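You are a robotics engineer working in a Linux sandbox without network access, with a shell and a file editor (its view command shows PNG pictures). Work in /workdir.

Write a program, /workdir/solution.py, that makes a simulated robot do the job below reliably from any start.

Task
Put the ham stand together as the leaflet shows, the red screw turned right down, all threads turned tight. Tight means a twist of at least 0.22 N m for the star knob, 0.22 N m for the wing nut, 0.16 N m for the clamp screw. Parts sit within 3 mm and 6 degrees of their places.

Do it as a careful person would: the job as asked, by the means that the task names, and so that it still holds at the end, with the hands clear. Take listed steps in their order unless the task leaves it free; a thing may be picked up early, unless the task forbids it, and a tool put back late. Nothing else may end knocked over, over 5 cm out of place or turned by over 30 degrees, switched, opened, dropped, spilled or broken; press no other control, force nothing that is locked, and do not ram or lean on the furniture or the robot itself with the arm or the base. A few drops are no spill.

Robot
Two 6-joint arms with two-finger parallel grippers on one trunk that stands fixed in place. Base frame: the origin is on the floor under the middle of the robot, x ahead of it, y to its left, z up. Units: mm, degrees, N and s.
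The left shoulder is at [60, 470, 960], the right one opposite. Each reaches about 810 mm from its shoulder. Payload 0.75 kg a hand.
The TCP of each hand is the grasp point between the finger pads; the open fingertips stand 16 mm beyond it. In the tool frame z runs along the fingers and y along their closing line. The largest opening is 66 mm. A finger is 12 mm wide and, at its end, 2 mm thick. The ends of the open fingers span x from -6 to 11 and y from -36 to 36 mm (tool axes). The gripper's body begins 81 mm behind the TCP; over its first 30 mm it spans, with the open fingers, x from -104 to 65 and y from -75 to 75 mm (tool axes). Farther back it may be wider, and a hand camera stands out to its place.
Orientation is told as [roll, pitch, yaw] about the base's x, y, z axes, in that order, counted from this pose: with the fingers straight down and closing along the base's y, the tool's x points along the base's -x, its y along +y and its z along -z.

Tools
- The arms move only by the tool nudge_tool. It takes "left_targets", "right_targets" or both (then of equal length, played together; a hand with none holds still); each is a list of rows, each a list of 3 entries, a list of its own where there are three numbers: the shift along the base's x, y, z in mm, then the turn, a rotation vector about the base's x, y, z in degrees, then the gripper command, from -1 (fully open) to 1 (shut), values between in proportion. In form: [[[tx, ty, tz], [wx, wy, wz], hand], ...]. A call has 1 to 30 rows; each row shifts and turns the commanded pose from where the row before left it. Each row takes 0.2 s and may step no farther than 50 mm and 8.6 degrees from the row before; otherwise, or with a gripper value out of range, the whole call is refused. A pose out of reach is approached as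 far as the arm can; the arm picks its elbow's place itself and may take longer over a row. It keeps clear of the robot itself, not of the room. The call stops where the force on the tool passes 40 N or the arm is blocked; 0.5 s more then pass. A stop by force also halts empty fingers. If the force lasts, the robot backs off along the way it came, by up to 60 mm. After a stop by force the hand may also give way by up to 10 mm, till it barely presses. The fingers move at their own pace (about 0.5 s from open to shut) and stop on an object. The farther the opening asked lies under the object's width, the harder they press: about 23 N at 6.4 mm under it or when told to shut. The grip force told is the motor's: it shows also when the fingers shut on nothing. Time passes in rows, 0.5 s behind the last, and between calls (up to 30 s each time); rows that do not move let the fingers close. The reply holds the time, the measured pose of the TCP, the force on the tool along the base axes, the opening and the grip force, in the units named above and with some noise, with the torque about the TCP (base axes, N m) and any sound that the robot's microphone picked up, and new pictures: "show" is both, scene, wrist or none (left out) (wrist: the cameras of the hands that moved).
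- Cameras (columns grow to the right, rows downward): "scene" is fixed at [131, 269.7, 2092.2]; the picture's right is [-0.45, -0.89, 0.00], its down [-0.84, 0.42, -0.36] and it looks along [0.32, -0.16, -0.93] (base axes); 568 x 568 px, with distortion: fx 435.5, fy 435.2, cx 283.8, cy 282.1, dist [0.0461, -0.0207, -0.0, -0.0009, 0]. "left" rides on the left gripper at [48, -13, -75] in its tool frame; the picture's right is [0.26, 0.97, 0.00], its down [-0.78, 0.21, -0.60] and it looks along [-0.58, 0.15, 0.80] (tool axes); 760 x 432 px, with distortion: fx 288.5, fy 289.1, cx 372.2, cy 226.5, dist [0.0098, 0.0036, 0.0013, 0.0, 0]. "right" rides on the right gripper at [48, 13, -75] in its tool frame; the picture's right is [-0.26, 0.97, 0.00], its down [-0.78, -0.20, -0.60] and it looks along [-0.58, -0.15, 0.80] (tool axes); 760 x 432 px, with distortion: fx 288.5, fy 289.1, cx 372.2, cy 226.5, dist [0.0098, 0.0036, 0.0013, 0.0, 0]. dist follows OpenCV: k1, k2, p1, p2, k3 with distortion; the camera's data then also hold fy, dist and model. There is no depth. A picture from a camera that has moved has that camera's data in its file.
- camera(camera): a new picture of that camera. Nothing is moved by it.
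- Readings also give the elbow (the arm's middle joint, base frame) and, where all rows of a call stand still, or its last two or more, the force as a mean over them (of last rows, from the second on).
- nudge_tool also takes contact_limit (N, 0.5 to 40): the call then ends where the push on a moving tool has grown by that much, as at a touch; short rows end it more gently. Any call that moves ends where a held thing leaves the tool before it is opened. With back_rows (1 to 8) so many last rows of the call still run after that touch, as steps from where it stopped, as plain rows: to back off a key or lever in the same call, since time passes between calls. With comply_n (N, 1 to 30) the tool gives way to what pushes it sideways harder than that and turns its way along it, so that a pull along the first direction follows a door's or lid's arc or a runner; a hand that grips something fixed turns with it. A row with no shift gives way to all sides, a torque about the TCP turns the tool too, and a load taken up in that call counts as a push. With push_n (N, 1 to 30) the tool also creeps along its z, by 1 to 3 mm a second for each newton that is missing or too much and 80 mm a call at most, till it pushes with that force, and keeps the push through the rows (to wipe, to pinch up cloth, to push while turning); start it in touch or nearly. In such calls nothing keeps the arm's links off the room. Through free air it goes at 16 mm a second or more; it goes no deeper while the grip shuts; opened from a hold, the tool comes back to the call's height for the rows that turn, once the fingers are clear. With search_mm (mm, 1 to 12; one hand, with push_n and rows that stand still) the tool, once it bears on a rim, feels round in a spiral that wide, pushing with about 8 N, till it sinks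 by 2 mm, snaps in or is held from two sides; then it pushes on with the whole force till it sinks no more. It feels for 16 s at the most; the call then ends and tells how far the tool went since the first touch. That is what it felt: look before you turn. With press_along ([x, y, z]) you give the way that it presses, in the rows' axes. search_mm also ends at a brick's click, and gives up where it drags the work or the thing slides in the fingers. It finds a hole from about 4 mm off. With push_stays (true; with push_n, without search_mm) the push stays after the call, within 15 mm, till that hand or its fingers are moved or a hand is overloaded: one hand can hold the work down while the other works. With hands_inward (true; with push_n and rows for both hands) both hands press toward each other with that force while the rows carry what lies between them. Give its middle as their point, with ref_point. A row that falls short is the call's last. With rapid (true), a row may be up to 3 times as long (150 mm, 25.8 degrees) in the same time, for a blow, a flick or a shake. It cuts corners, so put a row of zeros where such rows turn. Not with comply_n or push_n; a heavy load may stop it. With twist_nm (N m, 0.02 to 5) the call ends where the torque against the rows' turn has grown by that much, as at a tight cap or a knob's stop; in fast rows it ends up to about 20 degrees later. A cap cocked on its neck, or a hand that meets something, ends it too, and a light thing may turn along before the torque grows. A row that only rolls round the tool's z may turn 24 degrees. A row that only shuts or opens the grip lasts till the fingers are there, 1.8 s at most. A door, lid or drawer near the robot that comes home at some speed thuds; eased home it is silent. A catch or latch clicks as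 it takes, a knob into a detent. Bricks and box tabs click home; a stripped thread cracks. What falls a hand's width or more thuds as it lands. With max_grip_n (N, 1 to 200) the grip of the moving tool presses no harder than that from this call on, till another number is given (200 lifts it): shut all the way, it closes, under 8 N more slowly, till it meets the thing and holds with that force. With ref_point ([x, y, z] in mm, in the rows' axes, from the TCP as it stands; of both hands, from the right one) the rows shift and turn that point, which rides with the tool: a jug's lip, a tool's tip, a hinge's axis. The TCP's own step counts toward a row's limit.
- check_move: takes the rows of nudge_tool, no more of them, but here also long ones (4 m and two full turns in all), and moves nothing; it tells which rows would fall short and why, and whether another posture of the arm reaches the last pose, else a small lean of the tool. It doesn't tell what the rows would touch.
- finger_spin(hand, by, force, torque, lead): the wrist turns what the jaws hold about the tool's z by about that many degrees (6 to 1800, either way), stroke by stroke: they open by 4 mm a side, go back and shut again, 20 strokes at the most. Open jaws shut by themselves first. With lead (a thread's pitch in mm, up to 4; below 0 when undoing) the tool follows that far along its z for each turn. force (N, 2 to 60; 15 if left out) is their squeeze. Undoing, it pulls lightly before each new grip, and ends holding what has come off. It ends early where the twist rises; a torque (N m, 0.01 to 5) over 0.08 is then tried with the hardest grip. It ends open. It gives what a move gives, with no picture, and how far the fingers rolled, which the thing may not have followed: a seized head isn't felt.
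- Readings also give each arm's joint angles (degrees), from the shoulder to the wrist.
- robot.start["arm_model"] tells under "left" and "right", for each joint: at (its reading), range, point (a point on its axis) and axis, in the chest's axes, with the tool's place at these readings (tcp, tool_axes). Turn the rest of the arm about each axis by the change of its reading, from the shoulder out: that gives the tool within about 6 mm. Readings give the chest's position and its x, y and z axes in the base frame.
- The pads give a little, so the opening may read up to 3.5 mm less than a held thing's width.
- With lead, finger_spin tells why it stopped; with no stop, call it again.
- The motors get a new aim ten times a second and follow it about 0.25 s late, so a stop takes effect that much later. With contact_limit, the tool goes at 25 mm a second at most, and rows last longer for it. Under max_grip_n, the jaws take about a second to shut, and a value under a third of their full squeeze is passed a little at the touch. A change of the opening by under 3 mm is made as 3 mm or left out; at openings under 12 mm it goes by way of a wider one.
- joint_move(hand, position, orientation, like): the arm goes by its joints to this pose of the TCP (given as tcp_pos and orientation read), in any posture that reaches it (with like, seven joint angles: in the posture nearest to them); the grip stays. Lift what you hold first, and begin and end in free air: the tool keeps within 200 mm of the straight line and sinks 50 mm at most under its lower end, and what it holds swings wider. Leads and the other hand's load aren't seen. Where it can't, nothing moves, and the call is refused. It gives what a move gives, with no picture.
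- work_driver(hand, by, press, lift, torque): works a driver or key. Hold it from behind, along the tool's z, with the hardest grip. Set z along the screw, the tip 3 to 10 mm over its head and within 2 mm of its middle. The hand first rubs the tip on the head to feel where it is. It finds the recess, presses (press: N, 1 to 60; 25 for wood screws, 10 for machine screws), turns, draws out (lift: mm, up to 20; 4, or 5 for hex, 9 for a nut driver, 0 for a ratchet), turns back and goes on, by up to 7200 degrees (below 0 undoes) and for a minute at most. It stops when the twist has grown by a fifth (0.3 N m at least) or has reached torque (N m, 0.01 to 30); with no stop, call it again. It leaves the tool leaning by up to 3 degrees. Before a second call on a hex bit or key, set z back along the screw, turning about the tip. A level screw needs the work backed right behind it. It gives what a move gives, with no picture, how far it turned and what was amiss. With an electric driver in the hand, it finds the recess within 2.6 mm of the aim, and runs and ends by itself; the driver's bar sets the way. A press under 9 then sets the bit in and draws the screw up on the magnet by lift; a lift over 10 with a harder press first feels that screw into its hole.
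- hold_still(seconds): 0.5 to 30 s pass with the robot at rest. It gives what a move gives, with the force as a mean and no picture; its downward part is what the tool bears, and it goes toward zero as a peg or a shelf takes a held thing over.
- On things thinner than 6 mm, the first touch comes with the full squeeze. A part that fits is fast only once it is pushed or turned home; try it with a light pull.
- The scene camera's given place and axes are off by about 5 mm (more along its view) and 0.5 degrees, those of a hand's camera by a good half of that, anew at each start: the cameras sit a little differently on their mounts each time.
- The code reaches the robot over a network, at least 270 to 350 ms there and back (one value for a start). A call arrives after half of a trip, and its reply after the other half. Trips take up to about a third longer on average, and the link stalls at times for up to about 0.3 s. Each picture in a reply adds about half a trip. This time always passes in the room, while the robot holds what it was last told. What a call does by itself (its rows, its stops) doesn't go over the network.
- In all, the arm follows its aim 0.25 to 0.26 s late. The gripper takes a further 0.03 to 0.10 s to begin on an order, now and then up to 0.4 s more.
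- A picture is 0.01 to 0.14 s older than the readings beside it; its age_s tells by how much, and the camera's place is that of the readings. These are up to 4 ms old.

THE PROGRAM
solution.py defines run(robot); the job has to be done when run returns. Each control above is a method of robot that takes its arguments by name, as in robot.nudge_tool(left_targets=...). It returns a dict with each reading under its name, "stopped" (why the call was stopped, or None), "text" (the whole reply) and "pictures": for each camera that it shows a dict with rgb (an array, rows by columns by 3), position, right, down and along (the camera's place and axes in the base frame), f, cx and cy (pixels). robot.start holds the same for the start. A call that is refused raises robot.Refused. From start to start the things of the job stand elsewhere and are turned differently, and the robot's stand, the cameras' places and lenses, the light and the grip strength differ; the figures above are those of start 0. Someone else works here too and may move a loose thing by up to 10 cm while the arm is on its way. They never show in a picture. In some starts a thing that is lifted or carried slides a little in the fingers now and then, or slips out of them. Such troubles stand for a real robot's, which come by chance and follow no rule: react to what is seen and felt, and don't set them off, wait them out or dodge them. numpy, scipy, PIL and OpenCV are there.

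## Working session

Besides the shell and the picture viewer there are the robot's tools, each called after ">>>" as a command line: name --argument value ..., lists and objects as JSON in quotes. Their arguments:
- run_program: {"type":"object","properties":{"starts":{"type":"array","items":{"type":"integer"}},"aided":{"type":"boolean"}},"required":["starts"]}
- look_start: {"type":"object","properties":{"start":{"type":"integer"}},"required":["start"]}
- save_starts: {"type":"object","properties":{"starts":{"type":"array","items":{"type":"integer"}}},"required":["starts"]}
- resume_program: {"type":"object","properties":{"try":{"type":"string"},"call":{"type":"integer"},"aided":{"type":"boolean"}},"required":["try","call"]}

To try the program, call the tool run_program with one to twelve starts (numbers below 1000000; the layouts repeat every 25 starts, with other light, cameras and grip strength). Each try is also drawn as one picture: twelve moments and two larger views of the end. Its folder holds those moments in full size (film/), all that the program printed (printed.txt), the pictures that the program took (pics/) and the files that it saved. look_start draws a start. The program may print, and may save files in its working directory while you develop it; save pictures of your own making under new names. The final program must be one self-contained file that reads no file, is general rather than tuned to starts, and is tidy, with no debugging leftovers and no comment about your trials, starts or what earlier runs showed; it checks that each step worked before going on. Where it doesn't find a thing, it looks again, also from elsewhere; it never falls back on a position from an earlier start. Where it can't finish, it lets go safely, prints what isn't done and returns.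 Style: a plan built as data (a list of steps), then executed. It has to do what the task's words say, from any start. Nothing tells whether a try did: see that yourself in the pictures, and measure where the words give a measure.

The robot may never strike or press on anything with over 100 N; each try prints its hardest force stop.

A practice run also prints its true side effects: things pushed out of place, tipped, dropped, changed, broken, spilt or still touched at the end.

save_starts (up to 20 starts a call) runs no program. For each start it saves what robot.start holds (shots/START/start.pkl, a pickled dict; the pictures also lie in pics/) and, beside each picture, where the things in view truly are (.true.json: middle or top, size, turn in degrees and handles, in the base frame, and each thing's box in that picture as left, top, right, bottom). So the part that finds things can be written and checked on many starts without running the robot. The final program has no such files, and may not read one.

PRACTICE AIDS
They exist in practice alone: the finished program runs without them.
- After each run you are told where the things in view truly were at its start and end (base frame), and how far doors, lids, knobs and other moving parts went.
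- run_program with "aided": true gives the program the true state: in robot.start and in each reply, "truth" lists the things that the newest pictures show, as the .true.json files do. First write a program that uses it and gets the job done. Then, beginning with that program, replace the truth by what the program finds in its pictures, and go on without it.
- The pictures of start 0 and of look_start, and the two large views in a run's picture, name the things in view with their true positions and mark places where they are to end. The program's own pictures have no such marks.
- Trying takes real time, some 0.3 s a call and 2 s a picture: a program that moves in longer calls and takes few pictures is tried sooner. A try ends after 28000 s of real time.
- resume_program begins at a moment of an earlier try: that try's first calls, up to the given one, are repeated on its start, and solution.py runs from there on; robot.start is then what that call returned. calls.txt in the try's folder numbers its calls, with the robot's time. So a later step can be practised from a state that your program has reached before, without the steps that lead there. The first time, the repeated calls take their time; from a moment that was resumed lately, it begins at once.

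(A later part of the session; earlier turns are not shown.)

```bash
cd /workdir && cat src/00_head.py src/10_geometry.py src/20_shapes.py src/30_arm.py
```

```text
import base64
import io
import itertools
import lzma
from contextlib import suppress
from dataclasses import dataclass, field
from functools import cache, cached_property

import cv2
import numpy as np
from scipy.linalg import block_diag
from scipy.spatial import ConvexHull
from scipy.spatial.transform import Rotation
from scipy.special import expit, softmax

# ---------------------------------------------------------------------------------------------
# Geometry. Poses are 4 x 4 matrices; lengths are mm. The world frame lies on the counter under
# the middle of the stand's board, x across the board away from the robot, y along it, z up.
# ---------------------------------------------------------------------------------------------
EX, EY, EZ = np.eye(3)
norm = np.linalg.norm


def unit(v):
    return v / np.maximum(norm(v, axis=-1, keepdims=True), 1e-12)


def turn(vector):
    """The rotation matrix of a rotation vector in degrees."""
    return cv2.Rodrigues(np.radians(np.asarray(vector, float)))[0]


def turn_vector(rotation):
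    return np.degrees(Rotation.from_matrix(rotation[..., :3, :3]).as_rotvec())


def pose(position=(0, 0, 0), rotation=np.eye(3)):
    matrix = np.eye(4)
    matrix[:3, :3], matrix[:3, 3] = rotation, position
    return matrix


def spun(axis, degrees):
    return pose(rotation=turn(np.asarray(axis, float) * degrees))


def inverse(matrix):
    return pose(-matrix[:3, :3].T @ matrix[:3, 3], matrix[:3, :3].T)


def apply(matrix, points):
    return np.asarray(points, float) @ matrix[:3, :3].T + matrix[:3, 3]


def shifted(matrix, offset):
    moved = matrix.copy()
    moved[..., :3, 3] += offset
    return moved


def backed(tool, distance):
    """A tool drawn back along its fingers."""
    return shifted(tool, -distance * tool[..., :3, 2])


def about(point, vector):
    """The motion that turns the world about a point by a rotation vector."""
    rotation = turn(vector)
    return pose(point - rotation @ point, rotation)


def blend(first, second, share):
    rotation = turn(share * turn_vector(second[:3, :3] @ first[:3, :3].T)) @ first[:3, :3]
    return pose(first[:3, 3] + share * (second[:3, 3] - first[:3, 3]), rotation)


def angle(a, b):
    return np.degrees(np.arccos(np.clip(np.sum(unit(a) * unit(b), axis=-1), -1, 1)))


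def swing(a, b):
    """The shortest rotation vector that takes direction a to direction b."""
    axis = np.cross(a, b)
    if norm(axis) < 1e-9:
        axis = np.cross(a, EX if abs(a[0]) < 0.9 else EY)
    return unit(axis) * angle(a, b)


def heading(direction):
    return np.degrees(np.arctan2(direction[1], direction[0]))


def wrap(degrees, period=360):
    return (degrees + period / 2) % period - period / 2


def box(xs, ys, zs):
    return np.array(list(itertools.product(xs, ys, zs)), float)


def lathe(profile, at=(0, 0), sides=28):
    """A convex body of revolution from (radius, height) pairs."""
    a = np.arange(sides) * 2 * np.pi / sides
    grow = 2 / (1 + np.cos(np.pi / sides))
    return np.concatenate([np.c_[at[0] + grow * r * np.cos(a), at[1] + grow * r * np.sin(a), np.full(sides, z)]
                           for r, z in profile])


def plate(outline, half):
    """A convex outline in the x-z plane, extruded to both sides along y."""
    return np.array([(x, y, z) for x, z in outline for y in (-half, half)], float)


def prism(outline, low, high):
    return np.array([(x, y, z) for x, y in outline for z in (low, high)], float)


def rounded(half_x, half_y, radius):
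    a = np.radians(np.arange(0, 91, 22.5))
    return [(sx * (half_x - radius + radius * np.cos(t)), sy * (half_y - radius + radius * np.sin(t)))
            for sx in (-1, 1) for sy in (-1, 1) for t in a]


def copies(piece, count):
    return [apply(spun(EZ, 360 * k / count), piece) for k in range(count)]


def star(tip, valley, low, high):
    """A six-lobed grip."""
    edge = [(0, tip), (6, tip - 0.12 * (tip - valley)), (14, tip - 0.5 * (tip - valley)), (30, valley)]
    lobe = [(r * np.cos(np.radians(a)), s * r * np.sin(np.radians(a))) for a, r in edge for s in (-1, 1)]
    return copies(prism(lobe + [(0, 0)], low, high), 6)


def bore(x, radius, z, up, y=0.0):
    """The mouth of a round hole: its rim and the way it faces."""
    return lathe([(radius, z)], (x, y)), up * EZ


def through(xs, radius, height):
    return [bore(x, radius, z, up) for x in xs for z, up in ((0, -1), (height, 1))]


def planes_of(piece):
    planes = ConvexHull(piece).equations
    return planes[np.unique(planes.round(5), axis=0, return_index=True)[1]]


def edges_of(piece, spacing):
    """Short stretches of a convex piece's edges: the middle, the stretch and the two faces' planes of each."""
    hull, rows = ConvexHull(piece), []
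    for face, k in itertools.product(range(len(hull.simplices)), range(3)):
        other = hull.neighbors[face, k]
        if other > face and hull.equations[face, :3] @ hull.equations[other, :3] < 0.99999:
            rows += [np.r_[row, hull.equations[face], hull.equations[other]]
                     for row in stretches(*piece[np.delete(hull.simplices[face], k)], spacing)]
    return np.array(rows)


def stretches(start, stop, spacing):
    count = int(norm(stop - start) / spacing) + 1
    return [np.r_[start + (stop - start) * (k + 0.5) / count, (stop - start) / count] for k in range(count)]


def skin(pieces, spacing):
    """Points that cover the surfaces of convex pieces, their corners among them."""
    points = [np.vstack(pieces)]
    for piece in pieces:
        for a, b, c in piece[ConvexHull(piece).simplices]:
            steps = int(2 * max(norm(b - a), norm(c - a), norm(c - b)) / spacing) + 1
            u, v = np.mgrid[:steps + 1, :steps + 1].reshape(2, -1) / steps
            points.append((a + np.outer(u, b - a) + np.outer(v, c - a))[u + v < 1.0001])
    points = np.vstack(points)
    return points[np.unique(np.floor(points / spacing), axis=0, return_index=True)[1]]


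def carry(poses, points):
    """Points as each of many poses places them."""
    return np.swapaxes(poses[..., :3, :3] @ points.T + poses[..., :3, 3:], -1, -2)


def cross_matrix(vectors):
    return -np.cross(vectors[..., None, :], np.eye(3))


# ---------------------------------------------------------------------------------------------
# The kit. A part's frame has its origin in the middle of its underside and z up as it is built in.
# ---------------------------------------------------------------------------------------------
@dataclass
class Shape:
    """A union of convex pieces."""
    pieces: list
    mouths: list = field(default_factory=list)
    symmetry: int = 1       # turns about z that leave it the same; 0 for a round thing
    flips: bool = False     # whether it is the same upside down
    hollow: tuple = (0, 0)  # half the size of a cavity that is open at the top

    def __post_init__(self):
        self.corners = np.vstack(self.pieces)
        self.planes = [planes_of(piece) for piece in self.pieces]
        self.low, self.high = self.corners.min(0), self.corners.max(0)
        self.middle = (self.low + self.high) / 2
        self.radius = norm(self.corners - self.middle, axis=1).max()

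    @cached_property
    def bulk(self):
        """The middle of its volume."""
        return np.average([piece.mean(0) for piece in self.pieces], axis=0,
                          weights=[ConvexHull(piece).volume for piece in self.pieces])

    @cached_property
    def skin(self):
        points = skin(self.pieces, 4.0)
        return points[(abs(points[:, :2]) >= self.hollow).any(1) | (points[:, 2] < 2)]

    @cached_property
    def edges(self):
        return np.vstack([edges_of(piece, 1.5 + self.radius / 40) for piece in self.pieces])

    @cached_property
    def rims(self):
        """Short stretches of the mouths' rims: the middle, the stretch, the way out of the hole and the way it faces."""
        rows = [np.r_[row, unit(row[:3] - rim.mean(0)), facing] for rim, facing in self.mouths
                for a, b in zip(rim, np.roll(rim, -1, 0)) for row in stretches(a, b, 2.5)]
        return np.reshape(rows, (-1, 12))

    def hit(self, origin, rays):
        """How far along each ray from one point the shape is met."""
        nearest = np.full(len(rays), np.inf)
        for planes in self.planes:
            slope = rays @ planes[:, :3].T
            reach = -(planes[:, :3] @ origin + planes[:, 3]) / np.where(abs(slope) < 1e-9, 1e-9, slope)
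            enter, leave = np.where(slope < -1e-9, reach, 0).max(1), np.where(slope >= -1e-9, reach, np.inf).min(1)
            nearest = np.where(enter < leave, np.minimum(nearest, enter), nearest)
        return nearest

    def distance(self, points):
        """How far points lie outside the shape (below zero: inside), at least."""
        return np.min([(points @ p[:, :3].T + p[:, 3]).max(-1) for p in self.planes], axis=0)


def square_mouth(half_x, half_y, z, y=0.0):
    return np.array([(1, 1, 0), (-1, 1, 0), (-1, -1, 0), (1, -1, 0)]) * (half_x, half_y, 0) + (0.0, y, z), EZ


WING = [(6, 1), (11.4, 1.7), (18.3, 8.5), (20, 15), (18, 19), (13, 19.6), (7.2, 10)]
PARTS = {
    'ring': Shape([lathe([(19, 0), (19, 10)])], through([0], 4.6, 10), 0, True),
    'column': Shape([lathe([(15, 0), (15, 12), (12, 14.5)]),
                     lathe([(12, 14.5), (13.6, 22), (15, 30), (14.4, 40), (12.9, 52), (12.5, 65)]),
                     lathe([(12.5, 65), (15, 68), (15, 80)])], through([0], 4.6, 80), 0),
    'sleeve': Shape([lathe([(9, 0), (9, 30)])], through([0], 4.6, 30), 0, True),
    'yoke': Shape(copies(plate([(64, 0), (64, 28), (32, 28), (9, 11), (9, 0)], 13), 2)
                  + [box((-9, 9), (-13, 13), (0, 11))], through([-48, 48], 4.8, 28), 2),
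    'bar': Shape([box((-64, 64), (-13, 13), (0, 12))],
                 through([-48, 48], 4.8, 12) + through([0], 4.3, 12), 2, True),
    'knob': Shape([lathe([(9, 0), (9, 16.3)])] + star(17, 13.2, 16.3, 27), [bore(0, 4.3, 0, -1)], 6),
    'screw': Shape([lathe([(3.1, 0), (3.9, 0.8), (3.9, 24.5)]), lathe([(8, 24.5), (8, 32.8)])]
                   + star(15, 11.2, 32.8, 43.1), [], 6),
    'foot': Shape([box((-60, 60), (-22, 22), (0, 8)), box((-12, 12), (-12, 12), (8, 28))],
                  through([-44, 44], 4.8, 8) + [square_mouth(6.5, 6.5, 28)], 2),
    'nut': Shape([lathe([(8, 0), (8, 10)])] + copies(plate(WING, 1.4), 2), through([0], 4.2, 10), 2),
    'cradle': Shape([box((-6, 6), (-6, 6), (0, 25))]
                    + copies(plate([(0, 24), (50, 51), (48, 55), (0, 30)], 18.5), 2), [], 2),
    'dish': Shape([np.vstack([prism(rounded(55, 28, 7), 4, 18), prism(rounded(52, 25, 6), 0, 0)])], [], 2, hollow=(52.5, 25.5)),
    'pin': Shape([lathe([(5, 0), (6, 1), (6, 59), (5, 60)])], [], 0, True),
}

# The ways a part may be found lying, as the direction in its frame that points up.
UP, DOWN, SIDE = (0, 0, 1), (0, 0, -1), (0, 1, 0)
LIES = {'ring': [UP, SIDE], 'column': [UP, DOWN, SIDE], 'sleeve': [UP, SIDE], 'yoke': [UP, DOWN, SIDE],
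        'bar': [UP, SIDE], 'knob': [UP, DOWN, SIDE], 'screw': [UP, DOWN, SIDE, (1, 1, 0)], 'foot': [UP, DOWN, SIDE, (1, 0, -4)],
        'nut': [UP, DOWN, SIDE, (1, 1.7, 0), (-1, 1.7, 0)], 'cradle': [UP, DOWN, SIDE, (-1.1, 0, 1)],
        'dish': [UP, DOWN], 'pin': [UP, SIDE]}


def attitudes(kind, ups, step):
    """The distinct rotations, so many degrees apart, in which one of these directions of a part points up."""
    found, symmetry = [], PARTS[kind].symmetry
    for up in unit(np.array(ups, float)):
        period = 360 if abs(up[2]) < 1 else 360 / symmetry if symmetry else step
        found += [turn(yaw * EZ) @ turn(swing(up, EZ)) for yaw in np.arange(0, period, step)]
    return found


MAT_TOP, DECK = 8.0, 33.0
ROD_Y, ROD_X, ROD_TOP = 155.0, 48.0, 205.5
STUD_Y, STUD_X, STUD_TOP = -145.0, 44.0, 53.0
PIN_Y, PIN_X = -62.0, 55.0
RECESS_Y = 34.8
BOARD = Shape([box((-75, 75), (-200, 200), (MAT_TOP, DECK))],
              [bore(x, 6.6, DECK, 1, PIN_Y) for x in (-PIN_X, PIN_X)] + [square_mouth(29, 56, DECK, RECESS_Y)])
RODS, STUDS = ([lathe([(4, DECK), (4, top - 0.8), (3.2, top)], (side * x, y), 20) for side in (-1, 1)]
               for x, y, top in ((ROD_X, ROD_Y, ROD_TOP), (STUD_X, STUD_Y, STUD_TOP)))
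POSTS = Shape(RODS + STUDS)
LEAFLET = Shape([plate([(-96.5, 0), (-95.5, 0), (53, 260), (52, 260)], 210)])     # its printed face
LEAFLET_STAND = plate([(-98, 0), (98, 0), (52, 266)], 212)

# One finger of a shut gripper, and the rest of the hand, in the tool's frame.
FINGER = [np.vstack([box((-2, 8.5), (0, 2), (16,)), box((-24, 21), (5, 27), (-45,))]),
          np.vstack([plate([(15 + 14 * np.cos(a), -53 + 14 * np.sin(a)) for a in np.radians(range(-30, 111, 20))], 10)
                     + (0, 15.5, 0), box((-35, 17), (6, 25), (-74,)), box((-30,), (5, 27), (-45,))])]
HAND_BODY = [box((-30, 22), (-75, 75), (-108, -76)), box((22, 65), (-24, 24), (-108, -73)),
             box((-125, -57), (-21, 21), (-145, -90)), box((-57, 12), (-21, 21), (-140, -108)),
             lathe([(36, -137), (36, -215)], sides=12)]


def fingers(opening):
    return [(piece + (0, opening / 2, 0)) * (1, side, 1) for side in (-1, 1) for piece in FINGER]


# ---------------------------------------------------------------------------------------------
# The arms. Joint angles are degrees, poses here are told from the shoulder.
# ---------------------------------------------------------------------------------------------
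ELBOW_OUT, UPPER_ARM, FOREARM, HAND = 60.0, 300.0, 300.0, 199.8
SHOULDERS = {'left': np.array([60.0, 470.0, 960.0]), 'right': np.array([60.0, -470.0, 960.0])}
JOINT_LOW = np.array([-170, -95, 24, -165, 12, -168.0])
JOINT_HIGH = np.array([170, 67, 160, 165, 123, 168.0])
FINGERS_DOWN = np.diag([-1.0, 1.0, -1.0])
WIDEST = 66.0
COUNTER = 900.0


def hinge(axis, degrees):
    """Rotation matrices about the base's y (axis 1) or z (axis 2) for an array of angles."""
    c, s = np.cos(np.radians(degrees)), np.sin(np.radians(degrees))
    i, j = (axis + 1) % 3, (axis + 2) % 3
    matrix = np.zeros(np.shape(degrees) + (3, 3))
    matrix[..., axis, axis], matrix[..., i, i], matrix[..., j, j] = 1, c, c
    matrix[..., i, j], matrix[..., j, i] = -s, s
    return matrix


def links(joints):
    """The elbow's and the wrist's place and the tool's rotation."""
    q = np.moveaxis(np.asarray(joints, float), -1, 0)
    upper = hinge(2, q[0]) @ hinge(1, q[1])
    fore = upper @ hinge(1, q[2])
    elbow = upper @ np.array([ELBOW_OUT, 0, UPPER_ARM])
    return elbow, elbow + FOREARM * fore[..., 2], fore @ hinge(2, q[3]) @ hinge(1, q[4]) @ hinge(2, q[5])


def forward(joints):
    _, wrist, rotation = links(joints)
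    tool = np.zeros(wrist.shape[:-1] + (4, 4))
    tool[..., :3, :3], tool[..., :3, 3], tool[..., 3, 3] = rotation, wrist + HAND * rotation[..., 2], 1
    return tool


def backward(tool):
    """The joint angles for tool poses, elbow up; out of reach, the elbow's angle is below its range."""
    wrist = tool[..., :3, 3] - HAND * tool[..., :3, 2]
    upper, lead = np.hypot(ELBOW_OUT, UPPER_ARM), np.arctan2(ELBOW_OUT, UPPER_ARM)
    bend = np.arccos(np.clip((np.sum(wrist ** 2, -1) - upper ** 2 - FOREARM ** 2) / (2 * upper * FOREARM), -1, 1))
    waist = np.degrees(np.arctan2(wrist[..., 1], wrist[..., 0]))
    shoulder = np.degrees(np.arctan2(np.hypot(wrist[..., 0], wrist[..., 1]), wrist[..., 2]) - lead
                          - np.arctan2(FOREARM * np.sin(bend), upper + FOREARM * np.cos(bend)))
    elbow = np.degrees(bend + lead)
    w = np.swapaxes(hinge(2, waist) @ hinge(1, shoulder + elbow), -1, -2) @ tool[..., :3, :3]
    hand = np.degrees([np.arctan2(w[..., 1, 2], w[..., 0, 2]), np.arccos(np.clip(w[..., 2, 2], -1, 1)),
                       np.arctan2(w[..., 2, 1], -w[..., 2, 0])])
    return np.stack([waist, shoulder, elbow, *hand], -1)


def leeway(joints):
    """How many degrees the joint that is nearest to the end of its working range has left."""
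    return np.minimum(joints - JOINT_LOW, JOINT_HIGH - joints).min(-1)


def aim(bearing, tilt, roll=0.0):
    """The tool's rotation with the fingers leaning out of the vertical toward a bearing."""
    return hinge(2, bearing) @ hinge(1, -np.asarray(tilt)) @ FINGERS_DOWN @ hinge(2, -np.asarray(roll))


def droop(joints):
    """How far the soft joints give way to the arm's weight, and the friction that holds each back."""
    elbow, wrist, rotation = links(joints)
    q = np.moveaxis(np.asarray(joints, float), -1, 0)
    hand, fore = wrist + HAND / 2 * rotation[..., 2], (elbow + wrist) / 2
    upper = 0.4 * elbow + 0.7 * fore + 0.9 * hand
    lower = 0.7 * fore + 0.9 * hand - 1.6 * elbow
    outward = hinge(2, q[0])[..., 0]
    shoulder, bend, none = np.sum(upper * outward, -1) / 102, np.sum(lower * outward, -1) / 102, 0 * q[0]
    pitch_axis = (hinge(2, q[0]) @ hinge(1, q[1] + q[2]) @ hinge(2, q[3]))[..., 1]
    load = np.cross(hand - wrist, -EZ) * 0.9 / 102
    sag = [none, 0.16 * shoulder, 0.17 * bend, 0.8 * np.sum(load * unit(wrist - elbow), -1),
           0.3 * np.sum(load * pitch_axis, -1), none]
    friction = [none + 0.28, 0.15 + 0.06 * abs(shoulder), none + 0.45, none + 0.13, none + 0.11, none + 0.22]
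    return np.stack(sag, -1), np.stack(friction, -1)


class Arm:
    """One arm: its readings, its calibration and the rows that move it."""

    def __init__(self, robot, side):
        self.robot, self.side = robot, side
        self.read(robot.start)
        self.base = pose(SHOULDERS[side])       # the shoulder in the world
        self.offsets = np.zeros(6)              # true joint angles less their readings
        self.given_mount = inverse(forward(self.joints)) @ self.camera_pose(robot.start['pictures'][side])
        self.mount = self.given_mount           # the camera in the tool's frame
        self.way = np.zeros(6)                  # the way that each joint has last moved
        self.aimed = self.joints - 0.75 * droop(self.joints)[0]
        self.width = self.opening
        self.hand = 1 if side == 'left' else -1
        self.parked = backward(pose([190, 0, 200], aim(0, 0))) + 60 * self.hand * np.eye(6)[0]

    def read(self, reply):
        side = self.side
        rotation = Rotation.from_euler('xyz', reply[side + '_orientation'], degrees=True).as_matrix()
        self.joints = backward(pose(reply[side + '_tcp_pos'] - SHOULDERS[side], rotation @ FINGERS_DOWN))
        self.opening = reply[side + '_opening']
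        self.force, self.torque = np.array(reply[side + '_ft_force']), np.array(reply[side + '_wrist_torque'])

    def camera_pose(self, picture):
        return shifted(picture_pose(picture), -SHOULDERS[self.side])

    def place(self, joints):
        """Where the tool truly is at these readings."""
        return self.base @ forward(joints + self.offsets)

    def solve(self, tool):
        return backward(inverse(self.base) @ tool) - self.offsets

    @property
    def tool(self):
        return self.place(self.joints)

    def send(self, aims, wait=False, **options):
        """Commands joint angles as rows, after waiting for the fingers if told so; tells whether they all ran."""
        last, grip = forward(self.aimed), float(np.clip(1 - 2 * self.width / WIDEST, -1, 1))
        rows = [[[0, 0, 0], [0, 0, 0], grip]] * wait
        for joints in aims:
            goal = forward(joints)
            shift, spin = goal[:3, 3] - last[:3, 3], turn_vector(goal[:3, :3] @ last[:3, :3].T)
            count = int(max(norm(shift) / 49, norm(spin) / 8.5)) + 1
            rows += [[(shift / count).tolist(), (spin / count).tolist(), grip]] * count
            last, self.aimed = goal, joints
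        for first in range(0, len(rows), 30):
            reply = self.robot.nudge_tool(**{self.side + '_targets': rows[first:first + 30]}, **options)
            self.read(reply)
            if reply['stopped']:
                self.way[:] = 0
                self.anchor()
                return False
        return True

    def anchor(self):
        """In free air: takes the readings as the result of what was last commanded."""
        sag, friction = droop(self.joints)
        self.aimed = self.joints - sag + friction * self.way

    def follow(self, path, free=True, **options):
        """Goes along joint angles, leading each joint by its sag and its friction."""
        path, reached, ways = np.asarray(path), self.joints.copy(), []
        for joints in path:
            moves = abs(joints - reached) > 0.08
            self.way[moves], reached[moves] = np.sign(joints - reached)[moves], joints[moves]
            ways.append(self.way.copy())
        sag, friction = droop(path)
        done = self.send(path - sag + friction * ways, **options)
        if free:
            self.anchor()
        return done

    def travel(self, stops, **options):
        """Goes by the joints through some postures, easing off at the end."""
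        path = [self.joints]
        for stop in stops:
            start = path[-1]
            count = int(max(norm((forward(stop) - forward(start))[:3, 3]) / 40, norm(stop - start) / 11)) + 1
            path += [start + (stop - start) * k / count for k in range(1, count + 1)]
        ending = [path[-2] + (path[-1] - path[-2]) * share for share in (0.6, 0.9, 1.0)]
        return self.follow(path[1:-1] + ending, **options)

    def slide(self, goal, pace=12.0, **options):
        """Moves the tool straight to a pose, so many mm a row."""
        start = self.tool
        spin = norm(turn_vector(goal[:3, :3] @ start[:3, :3].T))
        count = int(max(norm(goal[:3, 3] - start[:3, 3]) / pace, spin / 6)) + 1
        shares = np.r_[np.arange(1, count), count - 0.3, count] / count
        return self.follow(self.solve(np.array([blend(start, goal, share) for share in shares])), **options)

    def wrist_fix(self, joints, points, goals, weights):
        """Joint angles, changed at the wrist alone, that bring some points of the tool nearest to their goals."""
        placed = carry(self.place(joints + np.r_[np.zeros((1, 6)), 0.1 * np.eye(6)[3:]]), points) @ weights
        slope = (placed[1:] - placed[0]).reshape(3, -1) / 0.1
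        step = np.linalg.solve(slope @ slope.T + 0.1 * np.eye(3), slope @ (goals @ weights - placed[0]).ravel())
        return joints + np.r_[0, 0, 0, step]

    def trim(self, goal, points, weights, tolerance=0.4):
        """Makes up for what friction has left undone, with the finer joints of the wrist where these are enough."""
        goals = apply(goal, points)

        def miss(joints):
            return norm((apply(self.place(joints), points) - goals) @ weights, axis=1).max()

        for _ in range(6):
            if miss(self.joints) > tolerance:
                fixed = self.wrist_fix(self.joints, points, goals, weights)
                self.follow([fixed if miss(fixed) < 0.85 * tolerance else self.solve(goal)])

    def relax(self):
        """Takes the push off what the hand touches."""
        self.way[:] = 0
        self.follow([self.joints], free=False)

    def grip(self, width):
        self.width = width
        self.send([], wait=True)

    def look(self):
        picture = self.robot.camera(camera=self.side)['pictures'][self.side]
        return View(picture, self, backward(self.camera_pose(picture) @ inverse(self.given_mount)))
```

```bash
cd /workdir && cat src/35_room.py src/38_net.py src/40_camera.py
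```

```text
# ---------------------------------------------------------------------------------------------
# What stands in the way.
# ---------------------------------------------------------------------------------------------
MAT = box((-110, 110), (-550, 550), (0, MAT_TOP))
WORKPLACE = [box((-134, 460), (-880, 880), (-30, 0)), MAT]
FITTINGS = ([lathe([(4.5, 0), (4.5, 19)], (70, y)) for y in (270, 340, 410, 470)]
            + [box((-22, 25), (y - 5, y + 5), (0, 16)) for y in (495, 445, -285, -335)]
            + [box((53, 87), (-414, -251), (0, 33)), box((54, 86), (-501, -469), (0, 25))]
            + [box((-86, -75), (y - 15, y + 15), (0, 25)) for y in (-115, 115)]
            + [box((-15, 15), (y - 5.5, y + 5.5), (0, 25)) for y in (-205.5, 205.5)])
CLUTTER = [box((395, 460), (-880, 880), (0, 330)), box((320, 400), (90, 880), (0, 330)),
           box((-130, 110), (600, 880), (0, 4)), box((-80, 60), (615, 880), (0, 35)), box((170, 330), (715, 880), (0, 35)),
           box((158, 330), (454, 690), (0, 16)), box((198, 330), (480, 660), (0, 55)), box((186, 330), (260, 434), (0, 16)),
           box((155, 262), (133, 206), (0, 33)), box((160, 400), (-880, -685), (0, 25)), lathe([(72, 0), (72, 73)], (27, -690)),
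           prism([(222, -530), (240, -680), (400, -680), (400, -505)], 0, 200)]
FURNITURE = Shape([MAT] + FITTINGS[4:10])
FINGER_SKIN = np.vstack([skin([np.vstack([FINGER[0][:4], (FINGER[0][:4] + FINGER[0][4:]) / 2])], 3.0),
                         skin(FINGER, 7.0)])
BODY_SKIN = skin(HAND_BODY, 11.0)
BODY_MARGIN = 5.0


def finger_skin(opening):
    return np.vstack([(FINGER_SKIN + (0, opening / 2, 0)) * (1, side, 1) for side in (-1, 1)])


class Relief:
    """Solids as seen from above: the height of what stands on each square millimetre."""
    CORNER, SIZE = np.array([-260, -880]), np.array([720, 1760])
    REACHES = (0, 1, 2, 4, 7, 12, 20)
    LINK_RADIUS = 42

    def __init__(self, solids, ground=None):
        top = np.full(self.SIZE, -400, np.float32) if ground is None else ground.top.copy()
        for solid in solids:
            self.stamp(top, solid)
        self.top, self.spread = top, None

    def stamp(self, top, solid):
        low = np.clip(np.floor(solid.min(0)[:2]) - self.CORNER, 0, self.SIZE).astype(int)
        high = np.clip(np.ceil(solid.max(0)[:2]) + 1 - self.CORNER, 0, self.SIZE).astype(int)
        x, y = np.ogrid[low[0]:high[0], low[1]:high[1]]
        roof, floor = np.inf, -np.inf
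        for a, b, c, d in planes_of(solid):
            height = -(a * (x + self.CORNER[0]) + b * (y + self.CORNER[1]) + d - 0.3) / (c if abs(c) > 1e-6 else 1e-6)
            roof, floor = (np.minimum(roof, height), floor) if c > -1e-6 else (roof, np.maximum(floor, height))
        patch = top[low[0]:high[0], low[1]:high[1]]
        np.maximum(patch, np.where(roof >= floor, roof - 0.3, -400), out=patch)

    def levels(self):
        """The relief, widened by each of the reaches and by the radius of the arm's links."""
        if self.spread is None:
            level, self.spread = np.round(self.top * 10).astype(np.int16), []
            for reach in range(self.REACHES[-1] + 1):
                if reach in self.REACHES:
                    self.spread.append(level.ravel())
                level = cv2.dilate(level, cv2.getStructuringElement((cv2.MORPH_CROSS, cv2.MORPH_RECT)[reach % 2], (3, 3)))
            side = 2 * (self.LINK_RADIUS - self.REACHES[-1]) - 9
            self.spread.append(cv2.dilate(level, np.ones((side, side), np.uint8)).ravel())
        return self.spread

    def cells(self, points):
        x = np.clip((points[..., 0] + (0.5 - self.CORNER[0])).astype(np.int32), 0, self.SIZE[0] - 1)
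        y = np.clip((points[..., 1] + (0.5 - self.CORNER[1])).astype(np.int32), 0, self.SIZE[1] - 1)
        return x * self.SIZE[1] + y

    def height(self, points, reach=0):
        return self.levels()[self.REACHES.index(reach)][self.cells(np.asarray(points))] / 10

    def clearance(self, poses, points):
        """The room, up to 20 mm, that is left round some points in each of many poses (below zero: they touch)."""
        levels, rooms = self.levels(), []
        for some in np.array_split(np.float32(poses), len(poses) // 100 + 1):
            placed = carry(some, np.float32(points))
            cells, z = self.cells(placed), 10 * placed[..., 2]
            room = np.full(z.shape, float(self.REACHES[-1]), np.float32)
            near = z < levels[-2][cells] + 10 * self.REACHES[-1]
            cells, z = cells[near], z[near]
            gaps = [reach ** 2 + (np.maximum(z - level[cells], 0) / 10) ** 2 for reach, level in zip(self.REACHES, levels[1:-1])]
            room[near] = np.minimum(np.sqrt(np.min(gaps, axis=0)), (z - levels[0][cells]) / 10)
            rooms.append(room.min(-1))
        return np.concatenate(rooms)

    def room_for(self, arm, joints, points=None):
        """The clearance of an arm in each of some postures, with these points (tool frame) beside its body."""
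        tools = arm.place(joints)
        elbow, wrist, _ = links(joints + arm.offsets)
        line = apply(arm.base, elbow[:, None] + (wrist - elbow)[:, None] * np.linspace(0, 1, 12)[:, None])
        room = np.minimum((line[..., 2] - self.levels()[-1][self.cells(line)] / 10).min(-1) - self.LINK_RADIUS,
                          self.clearance(tools, BODY_SKIN) - BODY_MARGIN)
        return room if points is None else np.minimum(room, self.clearance(tools, points))


@cache
def ground():
    return Relief(WORKPLACE + BOARD.pieces)


@cache
def furnishings():
    return Relief(FITTINGS + CLUTTER)


class Room:
    """The ground, which the fingertips may come close to, and the things on it, which they should not."""

    def __init__(self, solids):
        self.things = Relief(solids, furnishings())
        self.whole = Relief([], ground())
        np.maximum(self.whole.top, self.things.top, out=self.whole.top)

    def risk(self, arm, tools, opening):
        """How bad each of these tool poses is: infinite if out of reach or in touch with something."""
        joints, points = arm.solve(tools), finger_skin(opening)
        risk = np.where(leeway(joints) > 0, 3 * np.exp(-abs(leeway(joints)) / 4), np.inf)
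        for measure, least, weight, fade in ((lambda some: ground().clearance(tools[some], points), 0.8, 3, 1.5),
                                             (lambda some: self.whole.room_for(arm, joints[some]), 0, 5, 3),
                                             (lambda some: self.things.clearance(tools[some], points), 0.8, 10, 2.5)):
            some = np.isfinite(risk)
            if some.any():
                room = measure(some)
                risk[some] += np.where(room > least, weight * np.exp(-abs(room) / fade), np.inf)
        return risk

    def risk_along(self, arm, stages, opening):
        """The worst risk that each of some tools meets in going through stages."""
        risk = np.zeros(len(stages[0]))
        for tools in stages:
            risk[leeway(arm.solve(tools)) <= 0] = np.inf
        for tools in stages:
            some = np.isfinite(risk)
            risk[some] = np.maximum(risk[some], self.risk(arm, tools[some], opening))
        return risk


# ---------------------------------------------------------------------------------------------
# A small U-net tells for each 2 x 2 pixels what they show, and whether it is the mouth of a hole.
# ---------------------------------------------------------------------------------------------
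LABELS = ['nothing', *PARTS, 'board', 'post', 'leaflet', 'hole']


@cache
def network():
    """Its layers as (kernel, bias). Each stored filter serves four times, a quarter turn further each time."""
    stream, arrays, layers = io.BytesIO(lzma.decompress(base64.b85decode(''.join(WEIGHTS.split())))), [], []
    while header := stream.read(20):
        *sizes, scale = np.frombuffer(header, np.float32)
        arrays.append(scale * np.frombuffer(stream.read(int(np.prod(sizes))), np.int8).reshape(np.array(sizes, int)))
    for kernel, bias in zip(arrays[::2], arrays[1::2]):
        if bias.size == len(LABELS):
            layers.append((np.tile(kernel, (4, 1)), bias[0]))
        else:
            turned = [np.rot90(np.roll(kernel, k * kernel.shape[2] // 4 * bool(layers), 2), k) for k in range(4)]
            layers.append((np.concatenate(turned, 3), np.tile(bias[0], 4)))
    return layers


def segment(rgb, masked):
    """For each label a picture of half the size: its chance, from 0 to 255."""
    layers = iter(network())

    def convolve(x, stride=1):
        kernel, bias = next(layers)
        margin, (height, width, _) = (len(kernel) - stride) // 2, x.shape
        wide, total = np.pad(x, ((margin, margin), (margin, margin), (0, 0))), 0
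        for i, j in np.ndindex(kernel.shape[:2]):
            total += wide[i:i + height:stride, j:j + width:stride] @ kernel[i, j]
        return total + bias

    def block(x):
        return x + convolve(np.maximum(convolve(x / np.sqrt(np.mean(x * x, 2, keepdims=True) + 0.1)), 0))

    def doubled(x):
        return cv2.resize(x, None, fx=2, fy=2)

    rows, columns = masked.shape
    colours = np.log((rgb + 12.0) / 100) @ [(0.55, 4, -2.5), (0.55, -4, -2.5), (0.55, 0, 5)]
    x = np.tile(np.float32([0, 0, 0, 1]), (rows + -rows % 32, columns + -columns % 32, 1))
    x[:rows, :columns] = np.dstack([colours * (masked == 0)[..., None], masked])
    x, skips, scores = np.maximum(convolve(x, 2), 0), [], 0
    for _ in range(4):
        skips.append(x)
        x = block(convolve(np.max([x[::2, ::2], x[::2, 1::2], x[1::2, ::2], x[1::2, 1::2]], axis=0)))
    x = block(x)
    for depth in (3, 2, 1, 0):
        x = block(skips[depth] + doubled(convolve(x)))
        if depth < 3:
            scores = convolve(x) + (doubled(scores) if depth < 2 else 0)
    scores = np.moveaxis(scores[:rows // 2, :columns // 2], 2, 0)
    chances = np.concatenate([softmax(scores[:-1], axis=0), expit(scores[-1:])])
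    return dict(zip(LABELS, np.ascontiguousarray(chances * 255 + 0.5).astype(np.uint8)))


# ---------------------------------------------------------------------------------------------
# Pictures, and the calibration of an arm from the pictures of its own camera.
# ---------------------------------------------------------------------------------------------
def picture_pose(picture):
    left, _, right = np.linalg.svd(np.c_[picture['right'], picture['down'], picture['along']])
    return pose(picture['position'], left @ right)


class View:
    """A picture with its camera; a hand's camera comes with the arm and its joint angles."""

    def __init__(self, picture, arm=None, joints=None):
        self.rgb, self.arm, self.joints = picture['rgb'], arm, joints
        self.size = np.array(self.rgb.shape[1::-1])
        self.focus = np.array([picture['f'], picture.get('fy', picture['f'])])
        self.centre = np.array([picture['cx'], picture['cy']])
        self.dist = np.array(picture.get('dist', np.zeros(5)), float)
        self.opening = arm.opening if arm else 0.0
        self.pose = arm.place(joints) @ arm.mount if arm else picture_pose(picture)

    def local(self, points):
        return (points - self.pose[:3, 3]) @ self.pose[:3, :3]

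    def pixels(self, local):
        flat = np.clip(local[..., :2] / np.maximum(local[..., 2:], 1.0), -30, 30)
        k1, k2, p1, p2, k3 = self.dist
        near = np.clip(flat, -1.6, 1.6)
        r = np.minimum(np.sum(flat ** 2, -1, keepdims=True), 2.6)
        bent = flat * (1 + r * (k1 + r * (k2 + r * k3))) + 2 * near * (near @ (p2, p1))[..., None] + r * (p2, p1)
        return bent * self.focus + self.centre

    def project(self, points):
        return self.pixels(self.local(points))

    def flat(self, pixels):
        """Where pixels lie on the plane at depth one."""
        matrix = np.array([[self.focus[0], 0, self.centre[0]], [0, self.focus[1], self.centre[1]], [0, 0, 1]])
        return cv2.undistortPoints(np.array(pixels, float).reshape(-1, 1, 2), matrix, self.dist).reshape(-1, 2)

    def rays(self, pixels):
        flat = self.flat(pixels)
        return unit(np.c_[flat, np.ones(len(flat))] @ self.pose[:3, :3].T)

    @cached_property
    def covered(self):
        return self.blind(1.5)

    @cached_property
    def clear(self):
        """The pixels that lie well away from the fingers and the picture's edge."""
        return cv2.erode(1 - self.covered, np.ones((5, 5), np.uint8), borderValue=0)

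    @cached_property
    def labels(self):
        return segment(self.rgb, self.covered)

    def is_clear(self, pixels):
        column, row = np.moveaxis(np.clip(pixels + 0.5, 0, self.size - 1).astype(int), -1, 0)
        return self.clear[row, column] > 0

    def shows(self, points):
        local = self.local(points)
        return (local[..., 2] > 20) & self.is_clear(self.pixels(local))

    def chance(self, label, pixels):
        """How likely it is that a grid of pixels shows this."""
        return cv2.remap(self.labels[label], np.float32((pixels - 0.5) / 2), None, cv2.INTER_LINEAR) / 255

    def border(self, label, pixels, normals, is_rim, reach):
        """How many pixels along its normal the label's border lies from each pixel, and how much that counts."""
        steps = np.outer(reach, np.linspace(-1.5, 1.5, 31))
        lines = pixels[:, None] + normals[:, None] * steps[..., None]
        inside = np.where(is_rim[:, None], self.chance('hole', lines), self.chance(label, lines)) - 0.5
        before, after = inside[:, :-1], inside[:, 1:]
        places = steps[:, :-1] + 0.1 * reach[:, None] * before / np.maximum(before - after, 1e-6)
        places[(before <= 0) | (after > 0) | ~self.is_clear(lines[:, 1:])] = np.inf
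        offset = places[np.arange(len(places)), abs(places).argmin(1)]
        found = offset < np.inf
        return np.where(found, offset, 2 * reach * np.sign(inside[:, 15])), np.where(found, 1.0, 0.2)

    def blind(self, margin):
        """The pixels that the hand's own fingers may cover."""
        mask = np.zeros(self.size[::-1], np.uint8)
        for piece in fingers(self.opening):
            local = apply(inverse(self.arm.mount), piece)
            grown = local[:, None] + margin * box((-1, 1), (-1, 1), (0,))
            cv2.fillConvexPoly(mask, cv2.convexHull(self.pixels(grown.reshape(-1, 3)).round().astype(np.int32)), 1)
        return mask


def feature_tracks(views):
    """Spots that three or more views share: for each sighting its view, its spot and its flat position."""
    sift, found, groups = cv2.SIFT_create(2000, contrastThreshold=0.02), [], {}
    for view in views:
        keys, marks = sift.detectAndCompute(cv2.cvtColor(view.rgb, cv2.COLOR_RGB2GRAY), 1 - view.blind(4.0))
        found.append((view.flat([np.subtract(key.pt, 0.25) for key in keys]), np.sqrt(marks / marks.sum(1)[:, None])))

    def root(item):
        while groups.setdefault(item, item) != item:
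            item = groups[item]
        return item

    for i, j in itertools.combinations(range(len(views)), 2):
        likeness = found[i][1] @ found[j][1].T
        own, other, back = np.arange(len(likeness)), likeness.argmax(1), likeness.argmax(0)
        best = likeness[own, other]
        likeness[own, other] = 0
        sure = (1 - best < 0.64 * (1 - likeness.max(1))) & (back[other] == own)
        if sure.sum() < 20:
            continue
        own, other = own[sure], other[sure]
        _, fits = cv2.findEssentialMat(found[i][0][own], found[j][0][other], np.eye(3), cv2.RANSAC, 0.999, 0.0035)
        if fits is not None and fits.sum() >= 18:
            for a, b in zip(own[fits[:, 0] > 0], other[fits[:, 0] > 0]):
                groups[root((i, a))] = root((j, b))
    tracks = {}
    for item in list(groups):
        tracks.setdefault(root(item), []).append(item)
    tracks = [track for track in tracks.values() if 3 <= len(track) == len({view for view, _ in track})]
    sightings = [(view, spot, found[view][0][key]) for spot, track in enumerate(tracks) for view, key in track]
    return [np.array(column) for column in zip(*sightings)]


def summed(index, values, count):
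    total = np.zeros((count,) + values.shape[1:])
    np.add.at(total, index, values)
    return total


def calibrate(arm, views):
    """Fits the joint offsets and the camera's mount so that the views agree; returns the spots that they share."""
    seen_in, spot, flat = feature_tracks(views)
    count, spots, joints = len(views), spot.max() + 1, np.array([view.joints for view in views])
    spread = np.r_[0.01, [1.5] * 4, 4, [3] * 3, [0.35] * 3, np.tile([0.2] * 3 + [0.04] * 3, count)]
    state = np.zeros(len(spread))

    def cameras(values):
        mount = arm.given_mount @ pose(values[6:9], turn(values[9:12]))
        poses, slack = arm.base @ forward(joints + values[:6]) @ mount, values[12:].reshape(-1, 6)
        poses[:, :3, 3] += slack[:, :3]
        poses[:, :3, :3] = Rotation.from_rotvec(slack[:, 3:], degrees=True).as_matrix() @ poses[:, :3, :3]
        return poses, mount

    for scale in (30, 20, 12, 8, 5, 3, 2, 1.5, 1, 1, 0.7, 0.7, 0.7, 0.7):
        poses = cameras(state)[0]
        origin, axes = poses[seen_in, :3, 3], poses[seen_in, :3, :3]
        if scale > 1:
            ray = unit(np.einsum('nij,nj->ni', axes, np.c_[flat, np.ones(len(flat))]))
            across = np.eye(3) - ray[:, :, None] * ray[:, None]
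            firmness = summed(spot, across, spots) + 1e-9 * np.eye(3)
            points = np.linalg.solve(firmness, summed(spot, across @ origin[..., None], spots))[..., 0]
        offset = points[spot] - origin
        local = np.einsum('nji,nj->ni', axes, offset)
        depth = np.maximum(local[:, 2:], 1)
        sound = (np.linalg.eigvalsh(firmness)[:, 0] > 0.003) & (summed(spot, depth[:, 0] < 30, spots) == 0)
        error = (local[:, :2] / depth - flat) * views[0].focus[0]
        weight = (sound[spot] / (1 + np.sum(error ** 2, 1) / scale ** 2) ** 1.5 / (0.5 * scale) ** 2)[:, None, None]
        by_point = np.concatenate([np.tile(np.eye(2), (len(flat), 1, 1)), (-local[:, :2] / depth)[..., None]], 2)
        by_point = views[0].focus[0] / depth[..., None] * by_point @ np.swapaxes(axes, 1, 2)
        by_camera = np.concatenate([-by_point, np.radians(by_point @ cross_matrix(offset))], 2)
        point_t, camera_t = weight * np.swapaxes(by_point, 1, 2), weight * np.swapaxes(by_camera, 1, 2)
        point_inverse = np.linalg.inv(summed(spot, point_t @ by_point, spots) + 1e-5 * np.eye(3))
        point_pull = summed(spot, point_t @ error[..., None], spots)
        mixed = np.zeros((spots, count, 6, 3))
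        mixed[spot, seen_in] = camera_t @ by_point
        mixed = mixed.reshape(spots, -1, 3)
        reduced = mixed @ point_inverse
        normal = block_diag(*summed(seen_in, camera_t @ by_camera, count)) - np.tensordot(reduced, mixed, ((0, 2), (0, 2)))
        pull = summed(seen_in, camera_t @ error[..., None], count).ravel() - (reduced @ point_pull).sum(0)[:, 0]
        moved = [cameras(state + 0.01 * step)[0] for step in np.eye(12, len(state))]
        chain = np.column_stack([np.c_[(m - poses)[:, :3, 3], turn_vector(m @ np.linalg.inv(poses))].ravel() * 100
                                 for m in moved] + [np.eye(6 * count)])
        step = -np.linalg.solve(chain.T @ normal @ chain + np.diag(spread ** -2), chain.T @ pull + state / spread ** 2)
        state += step
        points -= (point_inverse @ (point_pull + (chain @ step @ mixed)[..., None]))[..., 0]
    poses, arm.mount = cameras(state)
    arm.offsets = state[:6]
    for view, camera in zip(views, poses):
        view.pose = camera
    return points[sound & (summed(spot, norm(error, axis=1) < 1.2, spots) >= 3)]


def level(arm, views, points):
    """Turns and shifts the arm's base so that the counter, on which most of the spots lie, is the plane z = 0."""
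    points = points[(abs(points[:, 2]) < 40) & (abs(points[:, 0] - 50) < 200)]
    terms, rng = np.c_[points[:, :2], np.ones(len(points))], np.random.default_rng(0)
    guesses = [np.linalg.lstsq(terms[some], points[some, 2], rcond=None)[0]
               for some in rng.integers(len(points), size=(400, 3))]
    plane = max(guesses, key=lambda guess: np.sum(abs(terms @ guess - points[:, 2]) < 0.8))
    for scale in (1, 0.7, 0.5, 0.5):
        weight = 1 / (1 + ((terms @ plane - points[:, 2]) / scale) ** 2)
        plane = np.linalg.lstsq(terms * weight[:, None], points[:, 2] * weight, rcond=None)[0]
    rebase(arm, views, pose(rotation=turn(swing(np.r_[-plane[:2], 1], EZ))) @ pose(-plane[2] * EZ))


def rebase(arm, views, motion):
    arm.base = motion @ arm.base
    for view in views:
        view.pose = motion @ view.pose
```

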